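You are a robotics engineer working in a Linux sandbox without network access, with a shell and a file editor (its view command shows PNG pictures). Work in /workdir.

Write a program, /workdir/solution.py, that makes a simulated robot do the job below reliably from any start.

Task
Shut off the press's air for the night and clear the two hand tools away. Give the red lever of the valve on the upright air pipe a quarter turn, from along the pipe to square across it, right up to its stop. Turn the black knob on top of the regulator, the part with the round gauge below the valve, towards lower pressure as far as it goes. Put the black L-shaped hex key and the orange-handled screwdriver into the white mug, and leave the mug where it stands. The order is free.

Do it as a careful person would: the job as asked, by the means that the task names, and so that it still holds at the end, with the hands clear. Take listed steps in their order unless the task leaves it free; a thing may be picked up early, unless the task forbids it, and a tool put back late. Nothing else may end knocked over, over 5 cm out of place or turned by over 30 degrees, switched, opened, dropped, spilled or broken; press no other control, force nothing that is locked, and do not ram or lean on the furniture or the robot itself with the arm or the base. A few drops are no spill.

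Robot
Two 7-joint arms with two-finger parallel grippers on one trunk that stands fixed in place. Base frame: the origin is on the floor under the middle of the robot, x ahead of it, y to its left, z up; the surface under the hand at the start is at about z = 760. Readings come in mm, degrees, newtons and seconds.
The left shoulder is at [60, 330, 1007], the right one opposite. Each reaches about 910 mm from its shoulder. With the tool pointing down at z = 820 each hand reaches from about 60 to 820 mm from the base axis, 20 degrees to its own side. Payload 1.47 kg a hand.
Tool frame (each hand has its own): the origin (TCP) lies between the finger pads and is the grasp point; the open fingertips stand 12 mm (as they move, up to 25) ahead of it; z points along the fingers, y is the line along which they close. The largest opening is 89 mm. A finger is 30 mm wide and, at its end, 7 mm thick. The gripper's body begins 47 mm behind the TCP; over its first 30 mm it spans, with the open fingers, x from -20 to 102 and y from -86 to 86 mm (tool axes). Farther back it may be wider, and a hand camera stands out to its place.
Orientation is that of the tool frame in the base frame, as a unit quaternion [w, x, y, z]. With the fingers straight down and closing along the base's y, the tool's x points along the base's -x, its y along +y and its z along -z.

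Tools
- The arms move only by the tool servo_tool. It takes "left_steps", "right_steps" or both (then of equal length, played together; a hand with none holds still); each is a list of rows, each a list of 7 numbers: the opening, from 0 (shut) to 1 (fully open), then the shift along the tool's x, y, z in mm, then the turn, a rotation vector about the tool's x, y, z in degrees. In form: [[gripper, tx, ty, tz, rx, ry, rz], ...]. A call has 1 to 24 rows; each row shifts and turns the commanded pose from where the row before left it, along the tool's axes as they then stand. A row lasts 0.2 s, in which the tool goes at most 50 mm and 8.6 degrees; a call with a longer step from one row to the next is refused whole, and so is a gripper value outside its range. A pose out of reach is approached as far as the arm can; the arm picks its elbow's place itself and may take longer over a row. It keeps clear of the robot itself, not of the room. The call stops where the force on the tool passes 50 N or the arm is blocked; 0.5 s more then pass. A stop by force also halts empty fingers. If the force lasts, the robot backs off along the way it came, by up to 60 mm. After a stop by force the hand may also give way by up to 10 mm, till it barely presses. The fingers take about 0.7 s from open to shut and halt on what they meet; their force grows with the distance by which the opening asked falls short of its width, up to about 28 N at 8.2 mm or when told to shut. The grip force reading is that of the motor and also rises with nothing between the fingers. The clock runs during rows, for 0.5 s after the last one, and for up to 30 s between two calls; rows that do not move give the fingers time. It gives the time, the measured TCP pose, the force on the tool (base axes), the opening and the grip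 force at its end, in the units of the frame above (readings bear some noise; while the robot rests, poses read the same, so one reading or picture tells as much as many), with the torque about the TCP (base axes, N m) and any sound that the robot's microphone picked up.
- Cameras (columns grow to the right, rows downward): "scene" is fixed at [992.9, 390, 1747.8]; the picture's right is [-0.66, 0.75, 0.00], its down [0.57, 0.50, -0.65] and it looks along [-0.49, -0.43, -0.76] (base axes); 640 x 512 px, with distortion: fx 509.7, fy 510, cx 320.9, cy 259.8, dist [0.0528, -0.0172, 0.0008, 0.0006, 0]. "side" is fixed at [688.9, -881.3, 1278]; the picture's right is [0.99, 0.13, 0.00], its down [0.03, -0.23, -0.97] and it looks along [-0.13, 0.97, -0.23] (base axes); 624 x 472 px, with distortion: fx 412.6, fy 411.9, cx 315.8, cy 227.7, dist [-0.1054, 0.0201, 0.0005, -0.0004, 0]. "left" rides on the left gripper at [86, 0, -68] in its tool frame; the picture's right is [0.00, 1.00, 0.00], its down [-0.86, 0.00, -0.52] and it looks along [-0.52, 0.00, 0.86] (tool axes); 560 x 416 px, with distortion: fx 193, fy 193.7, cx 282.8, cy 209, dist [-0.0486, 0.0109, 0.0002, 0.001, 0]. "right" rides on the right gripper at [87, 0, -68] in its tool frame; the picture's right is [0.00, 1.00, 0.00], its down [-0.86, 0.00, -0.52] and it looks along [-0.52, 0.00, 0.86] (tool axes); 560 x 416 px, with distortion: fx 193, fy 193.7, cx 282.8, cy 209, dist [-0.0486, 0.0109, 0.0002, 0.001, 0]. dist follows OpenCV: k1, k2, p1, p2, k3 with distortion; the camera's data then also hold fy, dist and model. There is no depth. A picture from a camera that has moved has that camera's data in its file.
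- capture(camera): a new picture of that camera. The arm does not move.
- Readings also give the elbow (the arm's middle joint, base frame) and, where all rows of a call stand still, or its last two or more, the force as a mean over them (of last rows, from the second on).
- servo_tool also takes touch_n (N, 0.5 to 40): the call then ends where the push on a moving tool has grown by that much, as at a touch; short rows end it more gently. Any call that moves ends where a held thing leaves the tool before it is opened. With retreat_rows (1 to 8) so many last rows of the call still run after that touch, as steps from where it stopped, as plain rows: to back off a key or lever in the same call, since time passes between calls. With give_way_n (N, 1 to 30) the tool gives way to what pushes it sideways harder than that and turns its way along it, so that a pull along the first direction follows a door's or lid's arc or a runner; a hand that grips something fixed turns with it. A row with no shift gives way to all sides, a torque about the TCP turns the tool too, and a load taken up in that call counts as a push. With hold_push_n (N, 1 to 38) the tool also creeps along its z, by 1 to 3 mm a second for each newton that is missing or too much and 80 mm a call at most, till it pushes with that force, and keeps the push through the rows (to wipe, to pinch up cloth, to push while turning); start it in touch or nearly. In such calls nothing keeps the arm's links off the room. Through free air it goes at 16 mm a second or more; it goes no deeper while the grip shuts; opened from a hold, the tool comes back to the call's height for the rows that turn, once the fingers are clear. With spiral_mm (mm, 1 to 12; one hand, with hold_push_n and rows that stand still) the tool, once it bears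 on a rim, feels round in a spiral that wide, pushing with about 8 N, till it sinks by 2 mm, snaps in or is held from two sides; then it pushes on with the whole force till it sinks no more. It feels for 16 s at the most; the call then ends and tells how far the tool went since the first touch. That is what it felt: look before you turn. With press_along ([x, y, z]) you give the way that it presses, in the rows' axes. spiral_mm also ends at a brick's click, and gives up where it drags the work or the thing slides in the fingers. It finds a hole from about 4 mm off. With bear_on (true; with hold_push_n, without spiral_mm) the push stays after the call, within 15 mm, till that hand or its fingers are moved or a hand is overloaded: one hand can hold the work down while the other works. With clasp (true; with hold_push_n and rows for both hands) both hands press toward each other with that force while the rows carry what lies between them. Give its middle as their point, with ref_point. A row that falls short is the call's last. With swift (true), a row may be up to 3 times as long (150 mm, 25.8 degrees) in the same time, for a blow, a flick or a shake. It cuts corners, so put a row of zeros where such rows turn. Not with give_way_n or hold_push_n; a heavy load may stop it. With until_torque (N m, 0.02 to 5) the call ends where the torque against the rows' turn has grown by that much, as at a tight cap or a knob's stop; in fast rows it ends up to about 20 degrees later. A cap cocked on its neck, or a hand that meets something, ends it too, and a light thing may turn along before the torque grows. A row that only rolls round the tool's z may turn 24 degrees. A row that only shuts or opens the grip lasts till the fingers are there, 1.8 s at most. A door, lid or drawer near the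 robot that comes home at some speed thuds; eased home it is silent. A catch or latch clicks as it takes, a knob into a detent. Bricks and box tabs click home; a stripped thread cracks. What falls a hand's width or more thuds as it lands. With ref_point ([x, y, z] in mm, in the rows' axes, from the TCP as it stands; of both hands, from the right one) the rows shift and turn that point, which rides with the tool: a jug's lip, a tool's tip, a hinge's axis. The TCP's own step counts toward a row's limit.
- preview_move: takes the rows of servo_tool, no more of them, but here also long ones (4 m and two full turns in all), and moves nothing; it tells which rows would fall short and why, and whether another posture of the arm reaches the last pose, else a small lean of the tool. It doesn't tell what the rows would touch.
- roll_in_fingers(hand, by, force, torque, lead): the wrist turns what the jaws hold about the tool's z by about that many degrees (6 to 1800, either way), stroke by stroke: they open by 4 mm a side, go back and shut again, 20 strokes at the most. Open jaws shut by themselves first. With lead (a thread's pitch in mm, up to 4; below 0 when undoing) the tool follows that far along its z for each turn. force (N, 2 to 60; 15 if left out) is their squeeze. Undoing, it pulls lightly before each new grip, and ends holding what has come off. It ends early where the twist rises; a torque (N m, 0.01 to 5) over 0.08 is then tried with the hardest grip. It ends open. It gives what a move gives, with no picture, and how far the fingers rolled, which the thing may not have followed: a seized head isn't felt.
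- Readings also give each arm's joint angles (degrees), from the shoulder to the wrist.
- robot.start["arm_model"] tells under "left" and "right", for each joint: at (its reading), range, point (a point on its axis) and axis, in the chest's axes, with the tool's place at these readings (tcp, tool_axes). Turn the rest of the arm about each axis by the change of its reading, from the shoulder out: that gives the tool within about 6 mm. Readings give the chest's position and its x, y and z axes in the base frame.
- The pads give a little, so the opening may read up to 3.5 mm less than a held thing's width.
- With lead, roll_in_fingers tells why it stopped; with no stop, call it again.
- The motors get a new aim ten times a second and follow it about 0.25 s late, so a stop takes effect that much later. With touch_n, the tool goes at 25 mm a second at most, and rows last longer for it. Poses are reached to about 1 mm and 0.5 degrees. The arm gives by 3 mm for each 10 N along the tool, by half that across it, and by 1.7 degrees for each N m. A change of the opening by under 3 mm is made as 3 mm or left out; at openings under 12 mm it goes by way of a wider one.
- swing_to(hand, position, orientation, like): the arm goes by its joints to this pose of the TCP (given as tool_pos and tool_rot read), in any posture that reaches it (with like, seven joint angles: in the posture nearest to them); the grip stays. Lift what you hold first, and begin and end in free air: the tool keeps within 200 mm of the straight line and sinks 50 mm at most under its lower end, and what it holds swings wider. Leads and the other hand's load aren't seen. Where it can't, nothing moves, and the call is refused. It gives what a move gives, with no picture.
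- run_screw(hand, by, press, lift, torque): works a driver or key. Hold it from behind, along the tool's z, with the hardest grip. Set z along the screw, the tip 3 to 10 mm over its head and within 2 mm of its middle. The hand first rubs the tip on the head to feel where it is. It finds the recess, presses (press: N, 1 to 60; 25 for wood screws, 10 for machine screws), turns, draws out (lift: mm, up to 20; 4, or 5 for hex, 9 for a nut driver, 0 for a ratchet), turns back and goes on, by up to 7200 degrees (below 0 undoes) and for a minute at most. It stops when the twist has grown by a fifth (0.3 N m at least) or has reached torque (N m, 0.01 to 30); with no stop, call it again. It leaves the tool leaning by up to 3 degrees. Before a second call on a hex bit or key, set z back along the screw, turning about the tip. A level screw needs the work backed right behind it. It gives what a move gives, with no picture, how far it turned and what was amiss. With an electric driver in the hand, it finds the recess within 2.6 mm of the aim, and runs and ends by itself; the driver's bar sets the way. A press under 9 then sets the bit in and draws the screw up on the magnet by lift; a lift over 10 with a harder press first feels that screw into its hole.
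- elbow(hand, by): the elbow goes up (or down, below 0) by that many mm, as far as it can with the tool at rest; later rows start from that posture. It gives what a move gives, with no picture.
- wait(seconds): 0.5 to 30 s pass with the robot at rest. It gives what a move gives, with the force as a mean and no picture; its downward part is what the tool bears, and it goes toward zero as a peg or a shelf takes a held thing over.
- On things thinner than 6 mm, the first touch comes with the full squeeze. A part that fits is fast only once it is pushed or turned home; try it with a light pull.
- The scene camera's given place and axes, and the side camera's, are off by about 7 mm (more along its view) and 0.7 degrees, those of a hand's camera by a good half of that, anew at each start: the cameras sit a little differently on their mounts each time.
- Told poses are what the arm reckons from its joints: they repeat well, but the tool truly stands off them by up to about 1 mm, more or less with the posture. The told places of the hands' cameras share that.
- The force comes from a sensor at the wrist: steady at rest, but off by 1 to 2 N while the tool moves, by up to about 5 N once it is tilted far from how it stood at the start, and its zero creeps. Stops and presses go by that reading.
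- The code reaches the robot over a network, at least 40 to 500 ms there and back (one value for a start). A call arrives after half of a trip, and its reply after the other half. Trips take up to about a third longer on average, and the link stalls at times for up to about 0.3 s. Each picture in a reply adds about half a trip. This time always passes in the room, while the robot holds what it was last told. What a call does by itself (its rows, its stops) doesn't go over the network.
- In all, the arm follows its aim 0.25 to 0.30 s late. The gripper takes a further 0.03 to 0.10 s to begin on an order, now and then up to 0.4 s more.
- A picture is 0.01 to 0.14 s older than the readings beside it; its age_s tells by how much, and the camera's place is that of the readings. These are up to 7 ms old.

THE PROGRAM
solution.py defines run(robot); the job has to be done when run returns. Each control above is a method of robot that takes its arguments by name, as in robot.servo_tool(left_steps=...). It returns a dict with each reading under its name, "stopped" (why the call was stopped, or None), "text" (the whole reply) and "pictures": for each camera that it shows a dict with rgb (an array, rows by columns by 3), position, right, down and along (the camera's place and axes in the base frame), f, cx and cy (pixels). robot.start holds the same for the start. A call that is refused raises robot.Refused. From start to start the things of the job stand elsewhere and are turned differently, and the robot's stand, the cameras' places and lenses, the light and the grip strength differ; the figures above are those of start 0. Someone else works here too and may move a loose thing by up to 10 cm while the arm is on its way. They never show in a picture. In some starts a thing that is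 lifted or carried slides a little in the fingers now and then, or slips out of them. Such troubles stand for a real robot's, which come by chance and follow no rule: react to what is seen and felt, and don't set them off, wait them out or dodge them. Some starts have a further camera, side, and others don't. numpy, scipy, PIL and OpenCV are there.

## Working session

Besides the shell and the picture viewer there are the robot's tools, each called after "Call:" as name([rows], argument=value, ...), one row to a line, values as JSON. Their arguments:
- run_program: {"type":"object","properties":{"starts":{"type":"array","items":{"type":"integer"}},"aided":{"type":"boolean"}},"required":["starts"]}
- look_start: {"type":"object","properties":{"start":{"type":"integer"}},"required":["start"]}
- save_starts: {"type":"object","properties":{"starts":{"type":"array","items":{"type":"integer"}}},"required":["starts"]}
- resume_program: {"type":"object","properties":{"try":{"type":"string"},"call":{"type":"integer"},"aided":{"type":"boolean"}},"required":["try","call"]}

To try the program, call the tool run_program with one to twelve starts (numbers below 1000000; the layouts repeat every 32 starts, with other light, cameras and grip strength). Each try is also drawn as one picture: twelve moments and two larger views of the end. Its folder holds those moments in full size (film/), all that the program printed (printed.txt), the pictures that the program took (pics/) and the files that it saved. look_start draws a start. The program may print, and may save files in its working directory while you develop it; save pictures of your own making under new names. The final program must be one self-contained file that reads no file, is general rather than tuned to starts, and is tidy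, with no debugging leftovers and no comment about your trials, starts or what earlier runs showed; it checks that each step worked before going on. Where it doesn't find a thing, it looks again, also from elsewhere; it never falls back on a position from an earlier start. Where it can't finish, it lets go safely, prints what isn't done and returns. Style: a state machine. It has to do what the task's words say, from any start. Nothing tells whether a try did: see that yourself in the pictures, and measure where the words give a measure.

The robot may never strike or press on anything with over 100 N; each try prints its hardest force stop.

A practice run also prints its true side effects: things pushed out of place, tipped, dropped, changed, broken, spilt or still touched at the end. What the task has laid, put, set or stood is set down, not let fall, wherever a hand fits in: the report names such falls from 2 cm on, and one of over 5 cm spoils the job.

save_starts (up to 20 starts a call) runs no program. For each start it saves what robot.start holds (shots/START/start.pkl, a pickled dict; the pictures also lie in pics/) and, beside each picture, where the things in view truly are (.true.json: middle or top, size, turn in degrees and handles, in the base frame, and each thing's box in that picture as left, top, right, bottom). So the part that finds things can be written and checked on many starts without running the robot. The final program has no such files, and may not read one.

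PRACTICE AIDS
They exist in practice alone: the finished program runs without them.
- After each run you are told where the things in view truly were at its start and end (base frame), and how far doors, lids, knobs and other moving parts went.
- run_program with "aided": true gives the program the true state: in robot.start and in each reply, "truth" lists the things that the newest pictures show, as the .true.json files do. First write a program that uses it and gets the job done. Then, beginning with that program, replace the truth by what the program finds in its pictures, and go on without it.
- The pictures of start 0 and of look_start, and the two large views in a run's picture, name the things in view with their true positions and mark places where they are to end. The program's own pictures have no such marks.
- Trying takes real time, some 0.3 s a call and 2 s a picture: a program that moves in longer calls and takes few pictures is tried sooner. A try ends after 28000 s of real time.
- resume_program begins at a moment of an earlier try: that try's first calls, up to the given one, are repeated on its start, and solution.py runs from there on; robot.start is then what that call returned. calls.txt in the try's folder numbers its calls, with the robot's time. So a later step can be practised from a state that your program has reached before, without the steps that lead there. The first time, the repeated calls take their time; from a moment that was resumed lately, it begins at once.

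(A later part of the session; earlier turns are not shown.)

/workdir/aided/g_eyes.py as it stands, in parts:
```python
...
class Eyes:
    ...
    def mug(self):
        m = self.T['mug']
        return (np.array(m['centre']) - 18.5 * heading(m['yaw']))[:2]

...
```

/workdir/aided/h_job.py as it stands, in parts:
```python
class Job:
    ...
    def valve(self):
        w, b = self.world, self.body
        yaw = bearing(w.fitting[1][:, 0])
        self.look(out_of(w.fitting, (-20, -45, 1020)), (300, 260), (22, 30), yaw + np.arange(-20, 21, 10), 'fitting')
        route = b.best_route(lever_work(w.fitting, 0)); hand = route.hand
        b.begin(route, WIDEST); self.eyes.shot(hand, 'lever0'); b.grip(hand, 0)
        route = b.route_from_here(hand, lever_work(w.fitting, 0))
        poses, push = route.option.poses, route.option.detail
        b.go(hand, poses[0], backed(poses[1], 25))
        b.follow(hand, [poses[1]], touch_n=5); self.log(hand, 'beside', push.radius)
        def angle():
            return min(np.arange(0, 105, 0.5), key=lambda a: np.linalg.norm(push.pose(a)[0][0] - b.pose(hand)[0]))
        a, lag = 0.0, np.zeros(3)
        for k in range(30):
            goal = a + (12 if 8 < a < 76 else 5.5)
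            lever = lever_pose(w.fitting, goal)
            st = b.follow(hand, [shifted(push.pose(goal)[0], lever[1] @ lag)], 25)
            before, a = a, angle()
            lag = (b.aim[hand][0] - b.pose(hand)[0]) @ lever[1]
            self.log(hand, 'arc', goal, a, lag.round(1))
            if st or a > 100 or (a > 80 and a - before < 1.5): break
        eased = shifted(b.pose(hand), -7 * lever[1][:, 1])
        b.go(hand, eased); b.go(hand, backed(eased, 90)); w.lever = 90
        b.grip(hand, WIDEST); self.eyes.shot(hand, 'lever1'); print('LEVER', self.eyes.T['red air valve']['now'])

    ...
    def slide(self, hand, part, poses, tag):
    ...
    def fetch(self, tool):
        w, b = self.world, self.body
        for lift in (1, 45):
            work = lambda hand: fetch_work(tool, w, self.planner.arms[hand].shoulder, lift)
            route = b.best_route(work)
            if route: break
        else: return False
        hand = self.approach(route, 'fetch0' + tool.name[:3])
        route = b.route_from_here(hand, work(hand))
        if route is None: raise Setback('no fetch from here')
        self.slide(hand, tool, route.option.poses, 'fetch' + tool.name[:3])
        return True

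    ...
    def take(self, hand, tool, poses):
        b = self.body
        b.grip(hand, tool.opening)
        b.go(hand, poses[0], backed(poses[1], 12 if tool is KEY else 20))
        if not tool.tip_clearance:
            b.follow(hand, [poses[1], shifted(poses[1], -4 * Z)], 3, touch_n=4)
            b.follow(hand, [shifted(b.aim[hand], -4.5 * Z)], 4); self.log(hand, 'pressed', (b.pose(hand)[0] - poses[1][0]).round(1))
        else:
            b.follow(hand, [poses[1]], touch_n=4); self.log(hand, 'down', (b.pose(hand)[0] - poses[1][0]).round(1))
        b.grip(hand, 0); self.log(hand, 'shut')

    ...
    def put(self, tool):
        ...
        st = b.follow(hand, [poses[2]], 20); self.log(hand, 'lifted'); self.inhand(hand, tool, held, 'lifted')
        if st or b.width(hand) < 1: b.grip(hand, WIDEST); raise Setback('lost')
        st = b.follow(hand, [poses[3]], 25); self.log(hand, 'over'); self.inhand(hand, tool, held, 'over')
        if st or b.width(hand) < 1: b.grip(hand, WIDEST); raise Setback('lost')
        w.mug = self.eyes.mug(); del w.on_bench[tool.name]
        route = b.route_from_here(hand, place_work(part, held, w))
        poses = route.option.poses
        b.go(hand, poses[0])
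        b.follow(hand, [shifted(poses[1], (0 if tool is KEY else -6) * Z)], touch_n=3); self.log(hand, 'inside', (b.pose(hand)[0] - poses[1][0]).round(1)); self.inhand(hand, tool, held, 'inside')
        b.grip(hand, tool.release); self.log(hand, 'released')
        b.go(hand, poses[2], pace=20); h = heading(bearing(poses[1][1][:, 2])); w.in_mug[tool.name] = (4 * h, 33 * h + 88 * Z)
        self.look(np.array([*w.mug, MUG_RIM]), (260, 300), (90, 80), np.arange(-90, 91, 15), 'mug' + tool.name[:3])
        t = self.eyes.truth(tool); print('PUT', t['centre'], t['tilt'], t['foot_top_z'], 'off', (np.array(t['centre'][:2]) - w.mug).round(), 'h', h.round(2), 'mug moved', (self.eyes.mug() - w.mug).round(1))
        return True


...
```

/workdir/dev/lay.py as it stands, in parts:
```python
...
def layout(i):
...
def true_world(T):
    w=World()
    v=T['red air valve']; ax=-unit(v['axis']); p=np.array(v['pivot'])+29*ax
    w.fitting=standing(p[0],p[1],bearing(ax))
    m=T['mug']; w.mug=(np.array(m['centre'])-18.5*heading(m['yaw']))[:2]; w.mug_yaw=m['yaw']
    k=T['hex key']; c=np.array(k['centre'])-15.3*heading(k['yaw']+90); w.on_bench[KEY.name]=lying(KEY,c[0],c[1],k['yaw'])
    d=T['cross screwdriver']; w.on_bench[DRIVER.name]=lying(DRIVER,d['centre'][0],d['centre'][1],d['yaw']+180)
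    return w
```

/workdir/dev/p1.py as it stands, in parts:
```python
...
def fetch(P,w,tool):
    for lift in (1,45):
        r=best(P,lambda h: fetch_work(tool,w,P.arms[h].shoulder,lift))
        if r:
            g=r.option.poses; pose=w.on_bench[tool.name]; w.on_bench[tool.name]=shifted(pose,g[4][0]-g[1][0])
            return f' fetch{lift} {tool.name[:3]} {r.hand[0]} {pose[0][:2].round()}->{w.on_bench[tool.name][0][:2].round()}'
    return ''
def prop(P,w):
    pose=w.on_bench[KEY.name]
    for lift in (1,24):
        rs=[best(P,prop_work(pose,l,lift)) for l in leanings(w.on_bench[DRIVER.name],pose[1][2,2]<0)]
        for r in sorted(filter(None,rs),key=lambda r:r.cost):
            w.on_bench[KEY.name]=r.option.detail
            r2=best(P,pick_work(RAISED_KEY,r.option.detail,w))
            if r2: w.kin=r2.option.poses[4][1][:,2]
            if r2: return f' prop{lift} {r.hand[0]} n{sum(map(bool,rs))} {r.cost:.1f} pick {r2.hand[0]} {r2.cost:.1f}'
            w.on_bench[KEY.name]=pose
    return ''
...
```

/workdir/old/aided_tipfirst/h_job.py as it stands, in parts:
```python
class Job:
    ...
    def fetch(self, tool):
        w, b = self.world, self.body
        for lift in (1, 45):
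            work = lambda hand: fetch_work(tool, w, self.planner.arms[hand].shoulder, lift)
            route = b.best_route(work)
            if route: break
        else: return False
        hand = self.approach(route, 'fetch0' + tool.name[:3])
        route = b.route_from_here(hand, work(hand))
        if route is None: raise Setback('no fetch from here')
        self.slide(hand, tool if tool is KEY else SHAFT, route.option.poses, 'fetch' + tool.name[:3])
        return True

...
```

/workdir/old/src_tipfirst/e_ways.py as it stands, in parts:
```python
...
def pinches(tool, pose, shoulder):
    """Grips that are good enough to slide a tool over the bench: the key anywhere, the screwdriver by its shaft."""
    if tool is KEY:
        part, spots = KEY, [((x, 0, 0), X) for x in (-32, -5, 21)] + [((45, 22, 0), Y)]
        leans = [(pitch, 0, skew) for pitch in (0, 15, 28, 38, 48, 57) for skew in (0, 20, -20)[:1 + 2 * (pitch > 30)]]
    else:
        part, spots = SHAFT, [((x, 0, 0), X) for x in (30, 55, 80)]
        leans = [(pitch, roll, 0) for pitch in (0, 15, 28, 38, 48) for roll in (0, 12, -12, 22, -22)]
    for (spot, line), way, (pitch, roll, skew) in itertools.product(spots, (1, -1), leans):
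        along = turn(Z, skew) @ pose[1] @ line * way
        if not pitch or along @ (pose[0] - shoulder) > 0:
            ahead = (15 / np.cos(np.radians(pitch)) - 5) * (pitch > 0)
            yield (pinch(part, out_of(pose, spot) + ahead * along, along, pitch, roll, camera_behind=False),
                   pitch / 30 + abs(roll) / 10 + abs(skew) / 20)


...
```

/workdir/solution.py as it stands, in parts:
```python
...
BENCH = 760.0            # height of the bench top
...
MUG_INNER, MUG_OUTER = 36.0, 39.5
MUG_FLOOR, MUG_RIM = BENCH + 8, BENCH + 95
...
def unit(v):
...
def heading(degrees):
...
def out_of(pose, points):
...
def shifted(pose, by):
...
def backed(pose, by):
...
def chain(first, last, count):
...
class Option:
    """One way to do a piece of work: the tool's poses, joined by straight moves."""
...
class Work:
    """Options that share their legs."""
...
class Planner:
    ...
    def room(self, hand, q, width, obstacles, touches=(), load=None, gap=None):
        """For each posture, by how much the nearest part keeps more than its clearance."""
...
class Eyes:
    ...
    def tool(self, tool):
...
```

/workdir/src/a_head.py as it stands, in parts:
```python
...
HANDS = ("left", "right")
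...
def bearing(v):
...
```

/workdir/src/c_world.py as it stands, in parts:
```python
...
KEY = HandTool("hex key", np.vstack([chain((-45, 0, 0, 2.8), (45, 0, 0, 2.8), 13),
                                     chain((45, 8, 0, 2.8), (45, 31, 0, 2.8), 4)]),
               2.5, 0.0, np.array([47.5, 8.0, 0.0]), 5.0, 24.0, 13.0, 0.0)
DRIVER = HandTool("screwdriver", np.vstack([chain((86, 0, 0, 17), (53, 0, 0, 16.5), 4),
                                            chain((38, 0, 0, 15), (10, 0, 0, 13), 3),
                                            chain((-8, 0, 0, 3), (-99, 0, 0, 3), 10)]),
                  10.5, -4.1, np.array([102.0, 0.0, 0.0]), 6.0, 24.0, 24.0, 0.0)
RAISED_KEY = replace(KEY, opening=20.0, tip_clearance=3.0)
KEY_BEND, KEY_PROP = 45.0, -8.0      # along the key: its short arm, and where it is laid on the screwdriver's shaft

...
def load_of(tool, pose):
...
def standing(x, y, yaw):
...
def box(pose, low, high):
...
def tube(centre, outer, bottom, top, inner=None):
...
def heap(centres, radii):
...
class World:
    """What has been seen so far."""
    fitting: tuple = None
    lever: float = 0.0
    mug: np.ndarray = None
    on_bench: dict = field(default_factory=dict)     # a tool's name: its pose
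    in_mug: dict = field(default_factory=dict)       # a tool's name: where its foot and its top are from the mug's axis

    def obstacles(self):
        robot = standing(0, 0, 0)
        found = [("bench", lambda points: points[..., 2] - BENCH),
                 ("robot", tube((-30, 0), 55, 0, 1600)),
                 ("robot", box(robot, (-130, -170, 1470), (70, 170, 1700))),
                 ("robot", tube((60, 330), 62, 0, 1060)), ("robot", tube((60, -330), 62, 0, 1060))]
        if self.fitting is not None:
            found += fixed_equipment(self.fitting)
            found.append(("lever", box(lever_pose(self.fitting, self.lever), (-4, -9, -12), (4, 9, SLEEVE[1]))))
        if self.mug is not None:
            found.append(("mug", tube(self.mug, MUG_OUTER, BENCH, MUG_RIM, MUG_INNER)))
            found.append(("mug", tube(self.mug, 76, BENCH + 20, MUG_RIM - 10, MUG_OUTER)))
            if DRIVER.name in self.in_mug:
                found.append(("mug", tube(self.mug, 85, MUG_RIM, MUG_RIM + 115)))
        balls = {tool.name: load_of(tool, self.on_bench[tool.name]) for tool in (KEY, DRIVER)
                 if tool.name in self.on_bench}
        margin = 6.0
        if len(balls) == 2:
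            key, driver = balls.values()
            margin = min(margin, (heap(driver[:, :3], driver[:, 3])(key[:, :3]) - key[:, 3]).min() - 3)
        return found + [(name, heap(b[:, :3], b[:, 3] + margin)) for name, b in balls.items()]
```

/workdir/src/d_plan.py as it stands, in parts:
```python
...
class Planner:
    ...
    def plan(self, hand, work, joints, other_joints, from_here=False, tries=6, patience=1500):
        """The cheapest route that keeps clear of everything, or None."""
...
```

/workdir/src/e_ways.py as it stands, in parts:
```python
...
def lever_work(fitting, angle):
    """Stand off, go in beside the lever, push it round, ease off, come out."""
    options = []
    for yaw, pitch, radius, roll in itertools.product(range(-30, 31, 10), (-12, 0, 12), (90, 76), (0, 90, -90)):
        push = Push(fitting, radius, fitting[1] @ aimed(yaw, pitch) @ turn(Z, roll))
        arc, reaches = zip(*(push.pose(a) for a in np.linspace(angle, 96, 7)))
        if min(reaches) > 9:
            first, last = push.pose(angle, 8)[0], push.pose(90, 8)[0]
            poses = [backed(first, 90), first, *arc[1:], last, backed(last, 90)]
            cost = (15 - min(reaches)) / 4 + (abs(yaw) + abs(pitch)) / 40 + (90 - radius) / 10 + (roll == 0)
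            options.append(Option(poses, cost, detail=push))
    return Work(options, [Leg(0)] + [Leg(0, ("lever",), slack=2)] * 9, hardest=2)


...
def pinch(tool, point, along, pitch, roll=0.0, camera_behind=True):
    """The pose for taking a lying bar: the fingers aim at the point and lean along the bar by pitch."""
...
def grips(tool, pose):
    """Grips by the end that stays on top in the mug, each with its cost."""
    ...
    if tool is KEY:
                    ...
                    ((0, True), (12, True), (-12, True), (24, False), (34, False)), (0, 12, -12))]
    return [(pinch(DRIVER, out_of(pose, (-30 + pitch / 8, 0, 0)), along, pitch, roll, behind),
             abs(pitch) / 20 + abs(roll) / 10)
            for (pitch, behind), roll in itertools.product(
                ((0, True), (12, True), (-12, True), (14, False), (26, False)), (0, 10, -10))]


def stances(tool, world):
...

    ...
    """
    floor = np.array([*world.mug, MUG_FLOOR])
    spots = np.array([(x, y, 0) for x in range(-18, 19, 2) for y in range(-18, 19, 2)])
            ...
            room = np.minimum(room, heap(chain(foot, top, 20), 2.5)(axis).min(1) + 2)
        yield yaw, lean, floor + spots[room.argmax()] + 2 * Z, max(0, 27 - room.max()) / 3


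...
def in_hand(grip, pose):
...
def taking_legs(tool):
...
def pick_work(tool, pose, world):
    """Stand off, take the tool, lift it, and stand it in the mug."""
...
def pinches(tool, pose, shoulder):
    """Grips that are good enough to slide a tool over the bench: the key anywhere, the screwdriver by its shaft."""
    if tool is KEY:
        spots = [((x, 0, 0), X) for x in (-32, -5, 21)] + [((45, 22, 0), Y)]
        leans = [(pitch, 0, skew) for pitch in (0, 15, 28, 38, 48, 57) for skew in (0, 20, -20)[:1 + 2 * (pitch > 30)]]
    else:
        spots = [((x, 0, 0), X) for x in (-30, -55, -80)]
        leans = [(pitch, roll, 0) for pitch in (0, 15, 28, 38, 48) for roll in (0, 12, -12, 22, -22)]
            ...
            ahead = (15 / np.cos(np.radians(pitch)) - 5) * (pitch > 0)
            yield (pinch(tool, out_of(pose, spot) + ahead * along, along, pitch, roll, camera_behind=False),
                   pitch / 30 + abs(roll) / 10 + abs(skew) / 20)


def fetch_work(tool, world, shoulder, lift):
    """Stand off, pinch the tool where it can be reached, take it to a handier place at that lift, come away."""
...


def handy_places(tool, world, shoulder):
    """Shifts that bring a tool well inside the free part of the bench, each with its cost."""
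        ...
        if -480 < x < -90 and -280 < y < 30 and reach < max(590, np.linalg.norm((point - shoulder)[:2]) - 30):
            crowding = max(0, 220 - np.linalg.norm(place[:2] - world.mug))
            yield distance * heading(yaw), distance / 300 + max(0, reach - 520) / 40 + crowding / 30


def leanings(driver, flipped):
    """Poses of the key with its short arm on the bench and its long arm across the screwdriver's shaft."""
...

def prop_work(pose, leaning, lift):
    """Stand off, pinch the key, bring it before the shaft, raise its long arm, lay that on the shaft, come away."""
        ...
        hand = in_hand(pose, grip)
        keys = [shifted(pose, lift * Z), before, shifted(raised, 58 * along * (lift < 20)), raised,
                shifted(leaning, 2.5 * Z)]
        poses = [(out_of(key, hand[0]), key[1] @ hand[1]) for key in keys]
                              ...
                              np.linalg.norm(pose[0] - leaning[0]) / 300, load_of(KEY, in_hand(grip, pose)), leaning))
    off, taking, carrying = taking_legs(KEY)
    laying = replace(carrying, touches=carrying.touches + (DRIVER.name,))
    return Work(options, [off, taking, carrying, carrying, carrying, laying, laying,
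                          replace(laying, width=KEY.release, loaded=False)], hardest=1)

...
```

View /workdir/v/m1.png

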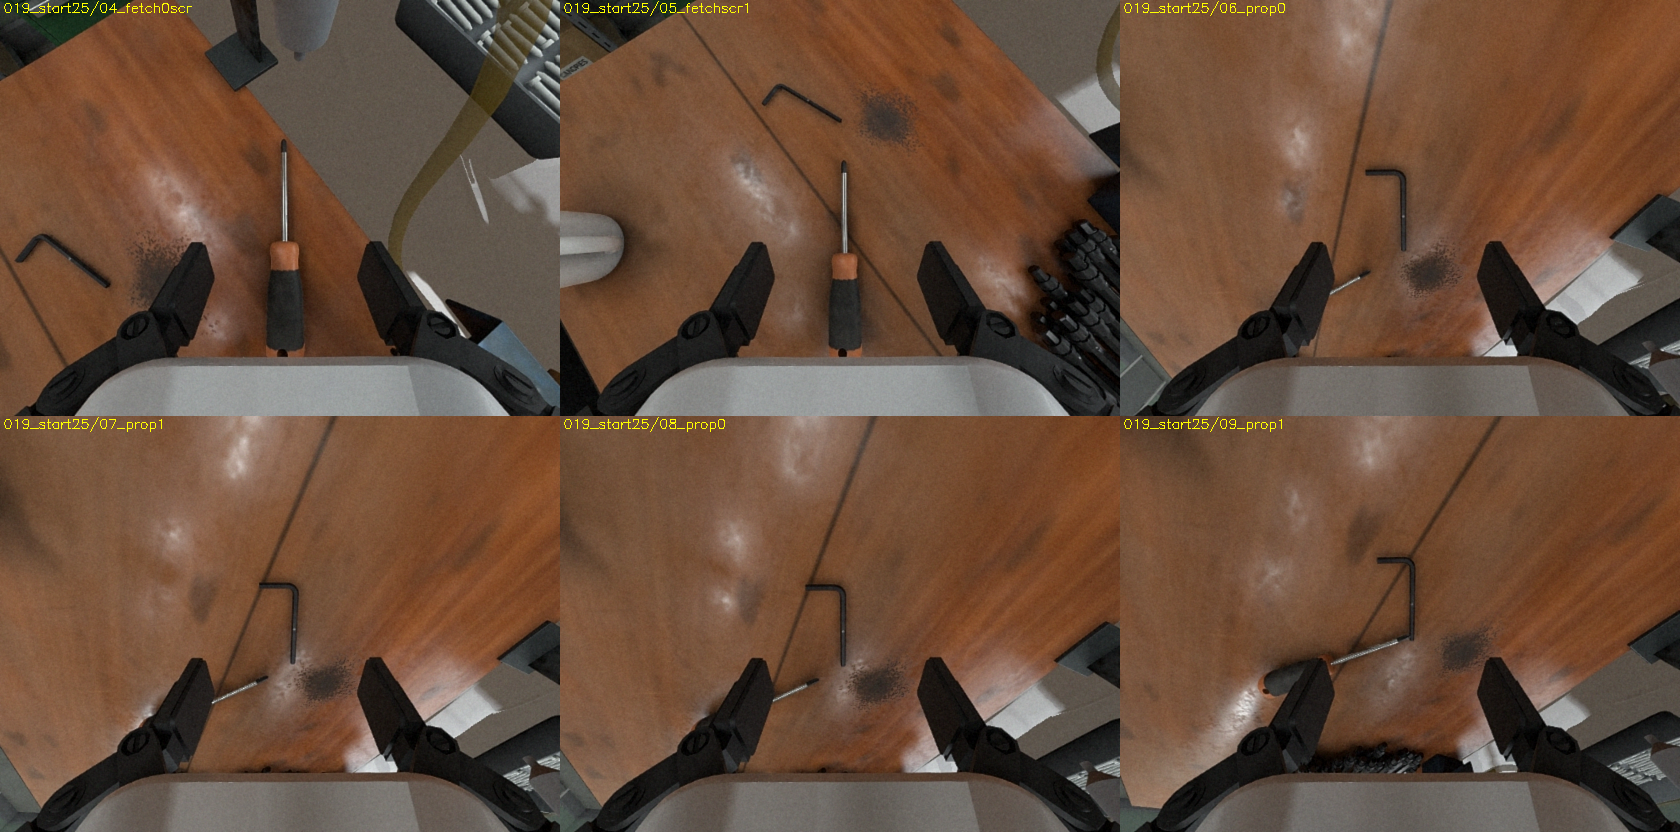

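```bash
cd /workdir && python - <<'E'
def sub(f,a,b):
    s=open(f).read(); assert a in s,(f,a); open(f,'w').write(s.replace(a,b))
sub('src/c_world.py','''                                            chain((38, 0, 0, 15), (10, 0, 0, 13), 3),''','''                                            chain((38, 0, 0, 15), (9, 0, 0, 12), 3),''')
sub('src/c_world.py','''                  10.5, -4.1, np.array([102.0, 0.0, 0.0]), 6.0, 24.0, 24.0, 0.0)
''','''                  12.0, -3.5, np.array([102.0, 0.0, 0.0]), 24.0, 44.0, 42.0, 1.5)
SHAFT = replace(DRIVER, thickness=6.0, opening=24.0, release=24.0, tip_clearance=0.0)
''')
s=open('src/c_world.py').read()
a=s.index('        balls = {tool.name')
s=s[:a]+'''        for name, pose in self.on_bench.items():
            balls = load_of(TOOLS[name], pose)
            found.append((name, heap(balls[:, :3], balls[:, 3] + 5)))
        return found
'''
s=s.replace('KEY_BEND, KEY_PROP =','TOOLS = {tool.name: tool for tool in (KEY, DRIVER)}\nKEY_BEND, KEY_PROP =')
open('src/c_world.py','w').write(s)
sub('src/e_ways.py','''    return [(pinch(DRIVER, out_of(pose, (-30 + pitch / 8, 0, 0)), along, pitch, roll, behind),
             abs(pitch) / 20 + abs(roll) / 10)
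            for (pitch, behind), roll in itertools.product(
                ((0, True), (12, True), (-12, True), (14, False), (26, False)), (0, 10, -10))]
''','''    return [(pinch(DRIVER, out_of(pose, (3 + pitch / 8, 0, 0)), along, pitch, roll, behind),
             abs(pitch) / 12 + abs(roll) / 5)
            for (pitch, behind), roll in itertools.product(
                ((0, True), (10, True), (-10, True), (0, False), (12, False), (22, False)), (0, 6, -6))]
''')
sub('src/e_ways.py','''        yield yaw, lean, floor + spots[room.argmax()] + 2 * Z, max(0, 27 - room.max()) / 3
''','''        for gap in (4, 12):
            yield yaw, lean, floor + spots[room.argmax()] + gap * Z, max(0, 27 - room.max()) / 3 + gap / 12
''')
sub('src/e_ways.py','''        spots = [((x, 0, 0), X) for x in (-32, -5, 21)]''','''        part, spots = KEY, [((x, 0, 0), X) for x in (-32, -5, 21)]''')
sub('src/e_ways.py','''        spots = [((x, 0, 0), X) for x in (-30, -55, -80)]''','''        part, spots = SHAFT, [((x, 0, 0), X) for x in (-30, -55, -80)]''')
sub('src/e_ways.py','yield (pinch(tool, out_of(pose, spot)','yield (pinch(part, out_of(pose, spot)')
s=open('src/e_ways.py').read()
a=s.index('def fetch_work'); b=s.index('def handy_places')
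s=s[:a]+'''def way_clear(tool, world):
    """The shortest slide that takes a tool well clear of the other one without pushing that."""
    own = load_of(tool, world.on_bench[tool.name])
    for name, pose in world.on_bench.items():
        if name == tool.name:
            continue
        balls = load_of(TOOLS[name], pose)
        ways = np.array([heading(yaw) for yaw in range(0, 360, 15)])[:, None] * np.arange(0, 120, 4)[:, None]
        gaps = (heap(balls[:, :3], balls[:, 3])(ways[:, :, None] + own[:, :3]) - own[:, 3]).min(2)
        gentle = np.minimum.accumulate(gaps, axis=1) >= min(gaps[0, 0], 5) - 1.5
        lengths = np.where(gentle & (gaps > 12), np.linalg.norm(ways, axis=2), np.inf)
        return ways[np.unravel_index(lengths.argmin(), lengths.shape)]
    return np.zeros(3)


def sliding_legs(tool):
    """The legs for standing off, taking, parting from the other tool and carrying."""
    off, taking, carrying = taking_legs(tool)
    return off, taking, replace(carrying, touches=("bench", *TOOLS)), carrying


def fetch_work(tool, world, shoulder, lift):
    """Stand off, pinch the tool where it can be reached, take it to a handier place at that lift, come away."""
    pose, options = world.on_bench[tool.name], []
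    places, clear = list(handy_places(tool, world, shoulder)), way_clear(tool, world)
    for grip, cost in pinches(tool, pose, shoulder):
        held = in_hand(grip, pose)
        for shift, more in places:
            there = shifted(grip, shift)
            poses = [backed(grip, 70), grip, shifted(grip, clear + Z), shifted(grip, clear + lift * Z),
                     shifted(there, lift * Z), there, shifted(backed(there, 50), 40 * Z)]
            options.append(Option(poses, cost + more, load_of(tool, held), held))
    off, taking, parting, carrying = sliding_legs(KEY if tool is KEY else SHAFT)
    return Work(options, [off, taking, parting, carrying, carrying, carrying, taking], hardest=1)


'''+s[b:]
s=s.replace('def prop_work(pose, leaning, lift):','def prop_work(world, leaning, lift):')
s=s.replace('''    options = []
    along = unit(leaning[1]''','''    pose, options, clear = world.on_bench[KEY.name], [], way_clear(KEY, world)
    along = unit(leaning[1]''')
s=s.replace('''        keys = [shifted(pose, lift * Z), before, shifted(raised, 58 * along * (lift < 20)), raised,
                shifted(leaning, 2.5 * Z)]''','''        keys = [shifted(pose, clear + Z), shifted(pose, clear + lift * Z), before,
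                shifted(raised, 58 * along * (lift < 20)), raised, shifted(leaning, 2 * Z)]''')
s=s.replace('''    off, taking, carrying = taking_legs(KEY)
    laying = replace(carrying, touches=carrying.touches + (DRIVER.name,))
    return Work(options, [off, taking, carrying, carrying, carrying, laying, laying,
''','''    off, taking, laying, carrying = sliding_legs(KEY)
    return Work(options, [off, taking, laying, carrying, carrying, carrying, laying, laying,
''')
open('src/e_ways.py','w').write(s)
sub('dev/p1.py','prop_work(pose,l,lift)','prop_work(w,l,lift)')
sub('dev/p1.py','g[4][0]-g[1][0]','g[5][0]-g[1][0]')
s=open('aided/h_job.py').read()
s=s.replace('prop_work(pose, l','prop_work(w, l').replace("self.slide(hand, tool, route.option.poses, 'fetch'","self.slide(hand, tool if tool is KEY else SHAFT, route.option.poses, 'fetch'")
s=s.replace("backed(poses[1], 12 if tool is KEY else 20)","backed(poses[1], 12 if tool is KEY else 28)")
s=s.replace("shifted(poses[1], (0 if tool is KEY else -6) * Z)","poses[1]")
open('aided/h_job.py','w').write(s)
E
export OMP_NUM_THREADS=1; (timeout 500 python dev/p1.py 0 $(seq 0 2 31) > /tmp/a.txt 2>&1 &  timeout 500 python dev/p1.py 0 $(seq 1 2 31) > /tmp/b.txt 2>&1; wait); cat /tmp/a.txt /tmp/b.txt | sort -n; cat src/[a-f]*.py aided/*.py > solution.py
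```

```text
 0 prop24 l n1 7.1 pick r 5.3 | scr r 6.9 16s
 1 fetch1 scr r [ 676. -200.]->[ 568. -177.] prop1 r n6 3.7 pick r 4.2 | scr r 6.5 13s
 2 fetch1 hex l [793.  77.]->[703. 233.] prop1 l n6 3.7 pick r 5.4 | scr l 7.8 15s
 3 prop1 r n1 6.0 pick r 4.9 | scr r 7.5 8s
 4 prop1 r n6 2.0 pick l 4.4 | scr r 7.0 19s
 5 prop24 r n10 3.9 pick r 4.7 | scr r 6.5 47s
 6 prop1 r n6 3.0 pick r 4.6 | scr r 6.5 11s
 7 prop1 l n6 3.6 pick r 5.3 | scr r 7.8 18s
 8 prop1 l n6 2.9 pick r 4.7 | scr r 6.6 19s
 9 prop1 r n5 2.1 pick r 6.1 | scr r 6.7 9s
10 prop1 l n6 2.3 pick l 3.8 | scr l 6.2 13s
11 fetch1 scr l [806.  12.]->[596. 165.] prop1 l n2 5.8 pick l 4.2 | scr l 6.8 16s
12 fetch1 hex l [750.  51.]->[540. 204.] prop1 l n6 2.6 pick r 4.6 | scr l 7.2 19s
13 prop1 l n6 4.1 pick l 3.9 | scr r 6.3 15s
14 prop1 r n6 4.1 pick r 6.1 | scr l 7.2 14s
15 fetch1 hex l [766.  58.]->[512. 112.] prop1 l n6 2.2 pick l 4.2 | scr r 5.8 17s
16 fetch1 scr l [496. 209.]->[485. 100.] fetch1 scr l [485. 100.]->[558. 181.] fetch1 hex r [687. -65.]->[432. -11.] prop1 l n6 3.6 pick l 5.8 | scr l 6.0 23s
17 fetch1 hex l [891. 148.]->[715. 110.] prop24 l n12 2.3 pick l 5.1 | scr l 7.2 9s
18 fetch1 hex r [ 776. -180.]->[ 521. -126.] prop1 r n4 2.0 pick l 4.2 | scr r 7.1 16s
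19 prop1 l n6 3.5 pick l 4.6 | scr l 7.4 13s
20 fetch1 scr l [471. -99.]->[505.   6.] fetch1 scr l [505.   6.]->[579.  87.] prop1 l n2 4.9 pick r 5.2 | scr l 7.1 44s
21 fetch1 hex r [778.  21.]->[ 568. -132.] prop1 l n4 4.3 pick r 3.9 | scr r 6.8 13s
22 fetch1 scr r [ 721. -166.]->[ 632. -231.] prop1 r n6 3.3 pick r 6.3 | scr r 6.8 45s
23 prop1 l n5 3.5 pick r 6.0 fetch1 scr r [748. -88.]->[ 572. -125.] | scr l 7.1 30s
24 prop1 l n4 2.7 pick l 5.5 | scr l 7.4 4s
25 fetch1 scr r [ 816. -189.]->[ 562. -243.] prop1 r n2 3.0 pick r 5.1 | scr r 7.4 11s
26 fetch1 scr l [799.   7.]->[589. 160.] prop1 l n6 3.4 pick l 4.6 | scr l 6.7 11s
27 prop1 l n4 3.9 pick r 4.2 | scr l 7.0 17s
28 fetch1 hex l [794.  77.]->[583. 229.] fetch1 hex l [583. 229.]->[476. 207.] fetch1 hex l [476. 207.]->[586. 207.] fetch1 hex l [586. 207.]->[478. 229.] fetch1 hex l [478. 229.]->[588. 229.] FAILED STUCK STUCK STUCK 202s
29 prop1 l n6 1.8 pick r 4.5 | scr l 7.5 21s
30 fetch1 hex l [788.  47.]->[534. 101.] prop1 l n6 2.3 pick l 3.6 | scr r 5.9 19s
31 fetch1 scr r [ 723. -198.]->[513. -45.] prop1 r n4 3.1 pick l 4.2 | scr l 5.8 59s
```

```bash
cd /workdir && export OMP_NUM_THREADS=1 && cat > dev/t.py <<'E'
from lay import *
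s,w=layout(28); P=Planner(s,w); w.lever=90
def best(work):
    rs=[P.plan(h,work(h) if callable(work) else work,P.arms[h].parked,P.arms[h].parked) for h in HANDS]
    return min(filter(None,rs),key=lambda r:r.cost,default=None)
print(w.mug,w.on_bench[DRIVER.name][0],bearing(w.on_bench[DRIVER.name][1][:,0]))
w.on_bench[KEY.name]=shifted(w.on_bench[KEY.name],np.array([583-794,229-77,0]))
pose=w.on_bench[KEY.name]
for lift in (1,24):
  for l in leanings(w.on_bench[DRIVER.name],False):
    t=time.time()
    r=best(prop_work(w,l,lift)); w.on_bench[KEY.name]=l
    r2=best(pick_work(RAISED_KEY,l,w)) if r else None
    w.on_bench[KEY.name]=pose
    print(lift,l[0].round(),r and r.cost,r2 and r2.cost,round(time.time()-t,1))
for lift in (1,45):
    print(lift,best(lambda h:fetch_work(DRIVER,w,P.arms[h].shoulder,lift)), [len(list(handy_places(DRIVER,w,P.arms[h].shoulder))) for h in HANDS])
del w.on_bench[KEY.name]
print(best(pick_work(DRIVER,w.on_bench[DRIVER.name],w)))
E
cd dev && python t.py; grep -v '^ *$' ../runs/018_start28/printed.txt | cut -c1-150 | head -30
```

```text
[451.89013378  -4.62768986] [567. -54. 772.] -100.0
1 [582. -14. 773.] None None 0.0
1 [567. -11. 773.] None None 0.1
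1 [581. -16. 773.] None None 0.0
1 [567. -13. 773.] None None 0.1
1 [582. -12. 773.] None None 0.0
1 [567.  -9. 773.] None None 0.1
1 [585.   6. 772.] None None 0.0
1 [570.   8. 772.] None None 0.1
1 [585.   4. 772.] None None 0.0
1 [570.   6. 772.] None None 0.1
1 [586.   8. 772.] None None 0.0
1 [571.  10. 772.] None None 0.1
24 [582. -14. 773.] None None 0.0
24 [567. -11. 773.] None None 0.1
24 [581. -16. 773.] None None 0.0
24 [567. -13. 773.] None None 0.1
24 [582. -12. 773.] 3.1807446871602356 None 3.0
24 [567.  -9. 773.] None None 0.0
24 [585.   6. 772.] 2.777165638717828 None 3.2
24 [570.   8. 772.] None None 0.1
24 [585.   4. 772.] 3.356790529624707 None 3.1
24 [570.   6. 772.] None None 0.1
24 [586.   8. 772.] 2.5860665395831175 None 2.9
24 [571.  10. 772.] None None 0.1
1 None [10, 4]
45 None [10, 4]
None
      moved hex key [799.0, 91.0, 762.0] -20.0 0
      moved mug [460.0, 12.0, 807.0] 64.0 0
      moved cross screwdriver [567.0, -54.0, 775.0] 80.0 0
t=26 pressed [0.4 0.2 1. ] | left [757.9, 90.0, 789.9] F [-0.9, 0.6, 4.6] T [0.02, -0.01, 0.03] w 23.6 0.1  
t=28 shut | left [759.3, 90.9, 789.8] F [0.1, 1.2, 5.2] T [0.05, -0.03, 0.02] w 6.0 26.5  
      moved hex key [588.0, 244.0, 763.0] -23.0 0
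t=32 fetchhex | left [547.5, 243.3, 789.3] F [-0.7, -0.2, 1.2] T [0.02, -0.04, 0.04] w 6.0 26.7  
t=33 released | left [547.5, 243.3, 789.6] F [-0.5, -0.3, 1.1] T [0.05, -0.08, 0.06] w 12.8 0.0  
t=49 pressed [0.2 0.1 0.7] | left [601.9, 222.0, 785.6] F [-3.5, 0.9, 7.4] T [0.0, 0.17, -0.01] w 23.6 0.3  
t=50 shut | left [603.1, 221.8, 785.5] F [0.0, -0.2, 7.6] T [0.09, 0.29, -0.03] w 6.4 27.1  
      moved hex key [587.0, 37.0, 776.0] 5.0 16
t=57 prop | left [614.6, 23.6, 792.0] F [0.7, 0.2, -0.3] T [-0.03, 0.09, -0.01] w 6.4 27.6  
      moved hex key [586.0, 40.0, 769.0] 4.0 8
t=58 released | left [614.7, 24.0, 792.9] F [0.7, 0.1, -0.2] T [-0.02, 0.11, -0.01] w 12.8 0.1  
PROP 24 [-0.8  3.3 -4.9] 7.9 14.3 -1.0
t=75 down [-0.2  0.3  0.1] | left [552.6, 18.3, 794.6] F [0.8, -0.3, 0.0] T [0.04, 0.12, 0.01] w 20.4 0.1  
t=76 shut | left [552.5, 18.3, 794.7] F [0.7, -0.1, 0.0] T [0.04, 0.1, 0.02] w 5.6 25.9  
      moved hex key [586.0, 42.0, 888.0] 6.0 8
t=78 lifted | left [552.7, 18.5, 914.1] F [0.5, 0.1, -0.9] T [0.01, 0.1, 0.01] w 5.6 27.0  
   inhand lifted [-40.1  14.3  22. ] want [-40.   13.8  21.5] handle [-30.3   0.6  19. ] 8
      moved hex key [442.0, -2.0, 923.0] 44.0 72
t=82 over | left [459.8, -7.7, 967.5] F [0.8, 0.3, -0.3] T [-0.02, 0.02, -0.07] w 5.6 26.6  
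   inhand over [-40.9  14.8  20.9] want [-40.   13.8  21.5] handle [-31.    0.2  17.8] 72
      moved hex key [443.0, -1.0, 826.0] 44.0 72
t=87 inside [-0.3  0.4 -0.2] | left [461.1, -6.5, 870.0] F [0.9, 0.5, -0.6] T [-0.05, 0.06, -0.06] w 5.6 26.4  
   inhand inside [-40.3  14.9  21.1] want [-40.   13.8  21.5] handle [-30.5   0.3  18. ] 72
      moved hex key [438.0, -9.0, 811.0] 45.0 68
t=88 released | left [461.0, -6.4, 870.2] F [0.8, 0.4, -0.4] T [-0.04, 0.05, -0.06] w 12.8 0.0  
PUT [438.0, -9.0, 811.0] 68 [766.0, 857.0]
t=112 down [-0.4 -0.3 -0.2] | right [557.7, -110.6, 787.4] F [-0.2, -0.1, 0.4] T [0.01, -0.04, 0.01] w 56.0 0.1  
```

```bash
cd /workdir && python - <<'E'
def sub(f,a,b):
    s=open(f).read(); assert a in s,(f,a); open(f,'w').write(s.replace(a,b))
sub('src/c_world.py','''            found.append(("mug", tube(self.mug, MUG_OUTER, BENCH, MUG_RIM, MUG_INNER)))
            found.append(("mug", tube(self.mug, 76, BENCH + 20, MUG_RIM - 10, MUG_OUTER)))
            if DRIVER.name in self.in_mug:
                found.append(("mug", tube(self.mug, 85, MUG_RIM, MUG_RIM + 115)))
''','''            found.append(("mug", tube(self.mug[0], MUG_OUTER, BENCH, MUG_RIM, MUG_INNER)))
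            found.append(("mug", box(self.mug, (MUG_OUTER, -14, BENCH + 20), (78, 14, MUG_RIM - 8))))
            if DRIVER.name in self.in_mug:
                found.append(("mug", tube(self.mug[0], 85, MUG_RIM, MUG_RIM + 115)))
''')
sub('src/c_world.py','    mug: np.ndarray = None\n','    mug: tuple = None                                # x towards its handle\n')
sub('src/e_ways.py','floor = np.array([*world.mug, MUG_FLOOR])','floor = world.mug[0] + MUG_FLOOR * Z')
sub('src/e_ways.py','np.linalg.norm(place[:2] - world.mug)','np.linalg.norm((place - world.mug[0])[:2])')
sub('dev/lay.py',"w.mug=(np.array(m['centre'])-18.5*heading(m['yaw']))[:2]; w.mug_yaw=m['yaw']","w.mug=standing(*(np.array(m['centre'])-18.5*heading(m['yaw']))[:2],m['yaw'])")
sub('aided/g_eyes.py',"return (np.array(m['centre']) - 18.5 * heading(m['yaw']))[:2]","return standing(*(np.array(m['centre']) - 18.5 * heading(m['yaw']))[:2], m['yaw'])")
s=open('aided/h_job.py').read()
s=s.replace("np.array([*w.mug, MUG_RIM])","w.mug[0] + MUG_RIM * Z").replace("(np.array(t['centre'][:2]) - w.mug)","(np.array(t['centre']) - w.mug[0])[:2]").replace("(self.eyes.mug() - w.mug)","(self.eyes.mug()[0] - w.mug[0])")
open('aided/h_job.py','w').write(s)
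E
export OMP_NUM_THREADS=1; timeout 280 python dev/p1.py 0 28 20 16 5; cat src/[a-f]*.py aided/*.py > solution.py
```

```text
28 fetch1 hex l [794.  77.]->[583. 229.] fetch1 scr l [567. -54.]->[548. 125.] prop24 l n11 1.6 pick r 4.4 | scr l 6.0 39s
20 fetch1 scr l [471. -99.]->[527.  72.] prop1 r n4 3.3 pick l 4.8 | scr l 7.0 19s
16 fetch1 scr l [496. 209.]->[485. 100.] fetch1 scr l [485. 100.]->[558. 181.] fetch1 hex r [687. -65.]->[432. -11.] prop1 r n6 3.4 pick l 7.3 | scr l 5.4 17s
 5 prop1 r n6 2.4 pick r 4.8 | scr r 5.9 25s
```

Call:
run_program(starts=[2,10,18,25,26,27,21,28], aided=true)

```text
start 2: the program ran to its end; ended at 263 s after 132 calls; force stops 0; side effects: none; picture: runs/020_start2/film.png
truly, at the start (base frame, mm): red air valve middle [871.0, 200.0, 1179.0], turned to 0.0 degrees (shut 90.0, open 0.0); pressure knob middle [900.0, 105.0, 971.0], turned to 200.0 degrees (shut 0.0, open 320.0); hex key middle [808.0, 79.0, 762.0], turned -82.0 degrees; mug middle [353.0, 142.0, 807.0], turned -61.0 degrees; cross screwdriver middle [669.0, 43.0, 775.0], turned 17.0 degrees
truly, at the end (base frame, mm): red air valve middle [871.0, 200.0, 1179.0], turned to 0.0 degrees (shut 90.0, open 0.0); pressure knob middle [900.0, 105.0, 971.0], turned to 200.0 degrees (shut 0.0, open 320.0); hex key middle [346.0, 143.0, 814.0], turned 90.0 degrees; mug middle [353.0, 142.0, 807.0], turned -61.0 degrees; cross screwdriver middle [333.0, 138.0, 863.0], turned -115.0 degrees
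truly, parts that move: red air valve turns from 90 (shut) to 0 (open) degrees: 0 at the start, 0 to 0 on the way, 0 at the end; pressure knob turns from 0 (shut) to 320 (open) degrees: 200 at the start, 200 to 200 on the way, 200 at the end; gauge needle turns from 0 (shut) to 270 (open) degrees: 135 at the start, 135 to 135 on the way, 135 at the end

start 10: the program ran to its end; ended at 173 s after 80 calls; force stops 0; side effects: none; picture: runs/020_start10/film.png
truly, at the start (base frame, mm): red air valve middle [757.0, 474.0, 1179.0], turned to 0.0 degrees (shut 90.0, open 0.0); pressure knob middle [845.0, 428.0, 971.0], turned to 200.0 degrees (shut 0.0, open 320.0); hex key middle [647.0, 149.0, 762.0], turned 115.0 degrees; mug middle [316.0, 147.0, 807.0], turned -103.0 degrees; cross screwdriver middle [470.0, 186.0, 775.0], turned -53.0 degrees
truly, at the end (base frame, mm): red air valve middle [757.0, 474.0, 1179.0], turned to 0.0 degrees (shut 90.0, open 0.0); pressure knob middle [845.0, 428.0, 971.0], turned to 200.0 degrees (shut 0.0, open 320.0); hex key middle [305.0, 154.0, 814.0], turned 80.0 degrees; mug middle [316.0, 147.0, 807.0], turned -103.0 degrees; cross screwdriver middle [303.0, 149.0, 862.0], turned -130.0 degrees
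truly, parts that move: red air valve turns from 90 (shut) to 0 (open) degrees: 0 at the start, 0 to 0 on the way, 0 at the end; pressure knob turns from 0 (shut) to 320 (open) degrees: 200 at the start, 200 to 200 on the way, 200 at the end; gauge needle turns from 0 (shut) to 270 (open) degrees: 135 at the start, 135 to 135 on the way, 135 at the end

start 18: the program ran to its end; ended at 182 s after 102 calls; force stops 0; side effects: none; picture: runs/020_start18/film.png
truly, at the start (base frame, mm): red air valve middle [871.0, 100.0, 1179.0], turned to 0.0 degrees (shut 90.0, open 0.0); pressure knob middle [900.0, 5.0, 971.0], turned to 200.0 degrees (shut 0.0, open 320.0); hex key middle [768.0, -167.0, 762.0], turned 30.0 degrees; mug middle [323.0, 70.0, 807.0], turned 37.0 degrees; cross screwdriver middle [421.0, -137.0, 775.0], turned 29.0 degrees
truly, at the end (base frame, mm): red air valve middle [871.0, 100.0, 1179.0], turned to 0.0 degrees (shut 90.0, open 0.0); pressure knob middle [900.0, 5.0, 971.0], turned to 200.0 degrees (shut 0.0, open 320.0); hex key middle [293.0, 70.0, 814.0], turned -22.0 degrees; mug middle [323.0, 70.0, 807.0], turned 37.0 degrees; cross screwdriver middle [283.0, 72.0, 862.0], turned 167.0 degrees
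truly, parts that move: red air valve turns from 90 (shut) to 0 (open) degrees: 0 at the start, 0 to 0 on the way, 0 at the end; pressure knob turns from 0 (shut) to 320 (open) degrees: 200 at the start, 200 to 200 on the way, 200 at the end; gauge needle turns from 0 (shut) to 270 (open) degrees: 135 at the start, 135 to 135 on the way, 135 at the end

start 25: the program ran to its end; ended at 151 s after 90 calls; force stops 0; side effects: none; picture: runs/020_start25/film.png
truly, at the start (base frame, mm): red air valve middle [871.0, 0.0, 1179.0], turned to 0.0 degrees (shut 90.0, open 0.0); pressure knob middle [900.0, -95.0, 971.0], turned to 200.0 degrees (shut 0.0, open 320.0); hex key middle [621.0, -80.0, 762.0], turned 109.0 degrees; mug middle [348.0, -75.0, 807.0], turned -32.0 degrees; cross screwdriver middle [816.0, -189.0, 775.0], turned 53.0 degrees
truly, at the end (base frame, mm): red air valve middle [871.0, 0.0, 1179.0], turned to 0.0 degrees (shut 90.0, open 0.0); pressure knob middle [900.0, -95.0, 971.0], turned to 200.0 degrees (shut 0.0, open 320.0); hex key middle [348.0, -86.0, 815.0], turned 150.0 degrees; mug middle [348.0, -74.0, 807.0], turned -31.0 degrees; cross screwdriver middle [329.0, -42.0, 862.0], turned 91.0 degrees
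truly, parts that move: red air valve turns from 90 (shut) to 0 (open) degrees: 0 at the start, 0 to 0 on the way, 0 at the end; pressure knob turns from 0 (shut) to 320 (open) degrees: 200 at the start, 200 to 200 on the way, 200 at the end; gauge needle turns from 0 (shut) to 270 (open) degrees: 135 at the start, 135 to 135 on the way, 135 at the end

start 26: the program ran to its end; ended at 182 s after 105 calls; force stops 0; side effects: none; picture: runs/020_start26/film.png
truly, at the start (base frame, mm): red air valve middle [871.0, 200.0, 1179.0], turned to 0.0 degrees (shut 90.0, open 0.0); pressure knob middle [900.0, 105.0, 971.0], turned to 200.0 degrees (shut 0.0, open 320.0); hex key middle [608.0, -5.0, 762.0], turned 43.0 degrees; mug middle [400.0, 90.0, 807.0], turned -114.0 degrees; cross screwdriver middle [799.0, 7.0, 775.0], turned -36.0 degrees
truly, at the end (base frame, mm): red air valve middle [871.0, 200.0, 1179.0], turned to 0.0 degrees (shut 90.0, open 0.0); pressure knob middle [900.0, 105.0, 971.0], turned to 200.0 degrees (shut 0.0, open 320.0); hex key middle [401.0, 127.0, 814.0], turned -29.0 degrees; mug middle [400.0, 90.0, 807.0], turned -114.0 degrees; cross screwdriver middle [426.0, 102.0, 868.0], turned 35.0 degrees
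truly, parts that move: red air valve turns from 90 (shut) to 0 (open) degrees: 0 at the start, 0 to 0 on the way, 0 at the end; pressure knob turns from 0 (shut) to 320 (open) degrees: 200 at the start, 200 to 200 on the way, 200 at the end; gauge needle turns from 0 (shut) to 270 (open) degrees: 135 at the start, 135 to 135 on the way, 135 at the end

start 27: the program ran to its end; ended at 143 s after 77 calls; force stops 0; side effects: none; picture: runs/020_start27/film.png
truly, at the start (base frame, mm): red air valve middle [821.0, 0.0, 1179.0], turned to 0.0 degrees (shut 90.0, open 0.0); pressure knob middle [850.0, -95.0, 971.0], turned to 200.0 degrees (shut 0.0, open 320.0); hex key middle [413.0, -81.0, 762.0], turned -19.0 degrees; mug middle [396.0, 100.0, 807.0], turned 24.0 degrees; cross screwdriver middle [330.0, -255.0, 775.0], turned 54.0 degrees
truly, at the end (base frame, mm): red air valve middle [821.0, 0.0, 1179.0], turned to 0.0 degrees (shut 90.0, open 0.0); pressure knob middle [850.0, -95.0, 971.0], turned to 200.0 degrees (shut 0.0, open 320.0); hex key middle [402.0, 88.0, 813.0], turned -168.0 degrees; mug middle [396.0, 100.0, 807.0], turned 24.0 degrees; cross screwdriver middle [388.0, 114.0, 865.0], turned 50.0 degrees
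truly, parts that move: red air valve turns from 90 (shut) to 0 (open) degrees: 0 at the start, 0 to 0 on the way, 0 at the end; pressure knob turns from 0 (shut) to 320 (open) degrees: 200 at the start, 200 to 200 on the way, 200 at the end; gauge needle turns from 0 (shut) to 270 (open) degrees: 135 at the start, 135 to 135 on the way, 135 at the end

start 21: the program ran to its end; ended at 187 s after 90 calls; force stops 0; side effects: none; picture: runs/020_start21/film.png
truly, at the start (base frame, mm): red air valve middle [821.0, 50.0, 1179.0], turned to 0.0 degrees (shut 90.0, open 0.0); pressure knob middle [850.0, -45.0, 971.0], turned to 200.0 degrees (shut 0.0, open 320.0); hex key middle [767.0, 31.0, 762.0], turned 48.0 degrees; mug middle [373.0, -91.0, 807.0], turned 40.0 degrees; cross screwdriver middle [531.0, -249.0, 775.0], turned -126.0 degrees
truly, at the end (base frame, mm): red air valve middle [821.0, 50.0, 1179.0], turned to 0.0 degrees (shut 90.0, open 0.0); pressure knob middle [850.0, -45.0, 971.0], turned to 200.0 degrees (shut 0.0, open 320.0); hex key middle [377.0, -110.0, 814.0], turned -169.0 degrees; mug middle [373.0, -91.0, 807.0], turned 40.0 degrees; cross screwdriver middle [378.0, -116.0, 862.0], turned -38.0 degrees
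truly, parts that move: red air valve turns from 90 (shut) to 0 (open) degrees: 0 at the start, 0 to 0 on the way, 0 at the end; pressure knob turns from 0 (shut) to 320 (open) degrees: 200 at the start, 200 to 200 on the way, 200 at the end; gauge needle turns from 0 (shut) to 270 (open) degrees: 135 at the start, 135 to 135 on the way, 135 at the end

start 28: the program ran to its end; ended at 201 s after 101 calls; force stops 0; side effects: none; picture: runs/020_start28/film.png
truly, at the start (base frame, mm): red air valve middle [871.0, 200.0, 1179.0], turned to 0.0 degrees (shut 90.0, open 0.0); pressure knob middle [900.0, 105.0, 971.0], turned to 200.0 degrees (shut 0.0, open 320.0); hex key middle [799.0, 91.0, 762.0], turned -20.0 degrees; mug middle [460.0, 12.0, 807.0], turned 64.0 degrees; cross screwdriver middle [567.0, -54.0, 775.0], turned 80.0 degrees
truly, at the end (base frame, mm): red air valve middle [871.0, 200.0, 1179.0], turned to 0.0 degrees (shut 90.0, open 0.0); pressure knob middle [900.0, 105.0, 971.0], turned to 200.0 degrees (shut 0.0, open 320.0); hex key middle [469.0, 6.0, 813.0], turned -135.0 degrees; mug middle [460.0, 12.0, 807.0], turned 64.0 degrees; cross screwdriver middle [468.0, 9.0, 865.0], turned 48.0 degrees
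truly, parts that move: red air valve turns from 90 (shut) to 0 (open) degrees: 0 at the start, 0 to 0 on the way, 0 at the end; pressure knob turns from 0 (shut) to 320 (open) degrees: 200 at the start, 200 to 200 on the way, 200 at the end; gauge needle turns from 0 (shut) to 270 (open) degrees: 135 at the start, 135 to 135 on the way, 135 at the end
```

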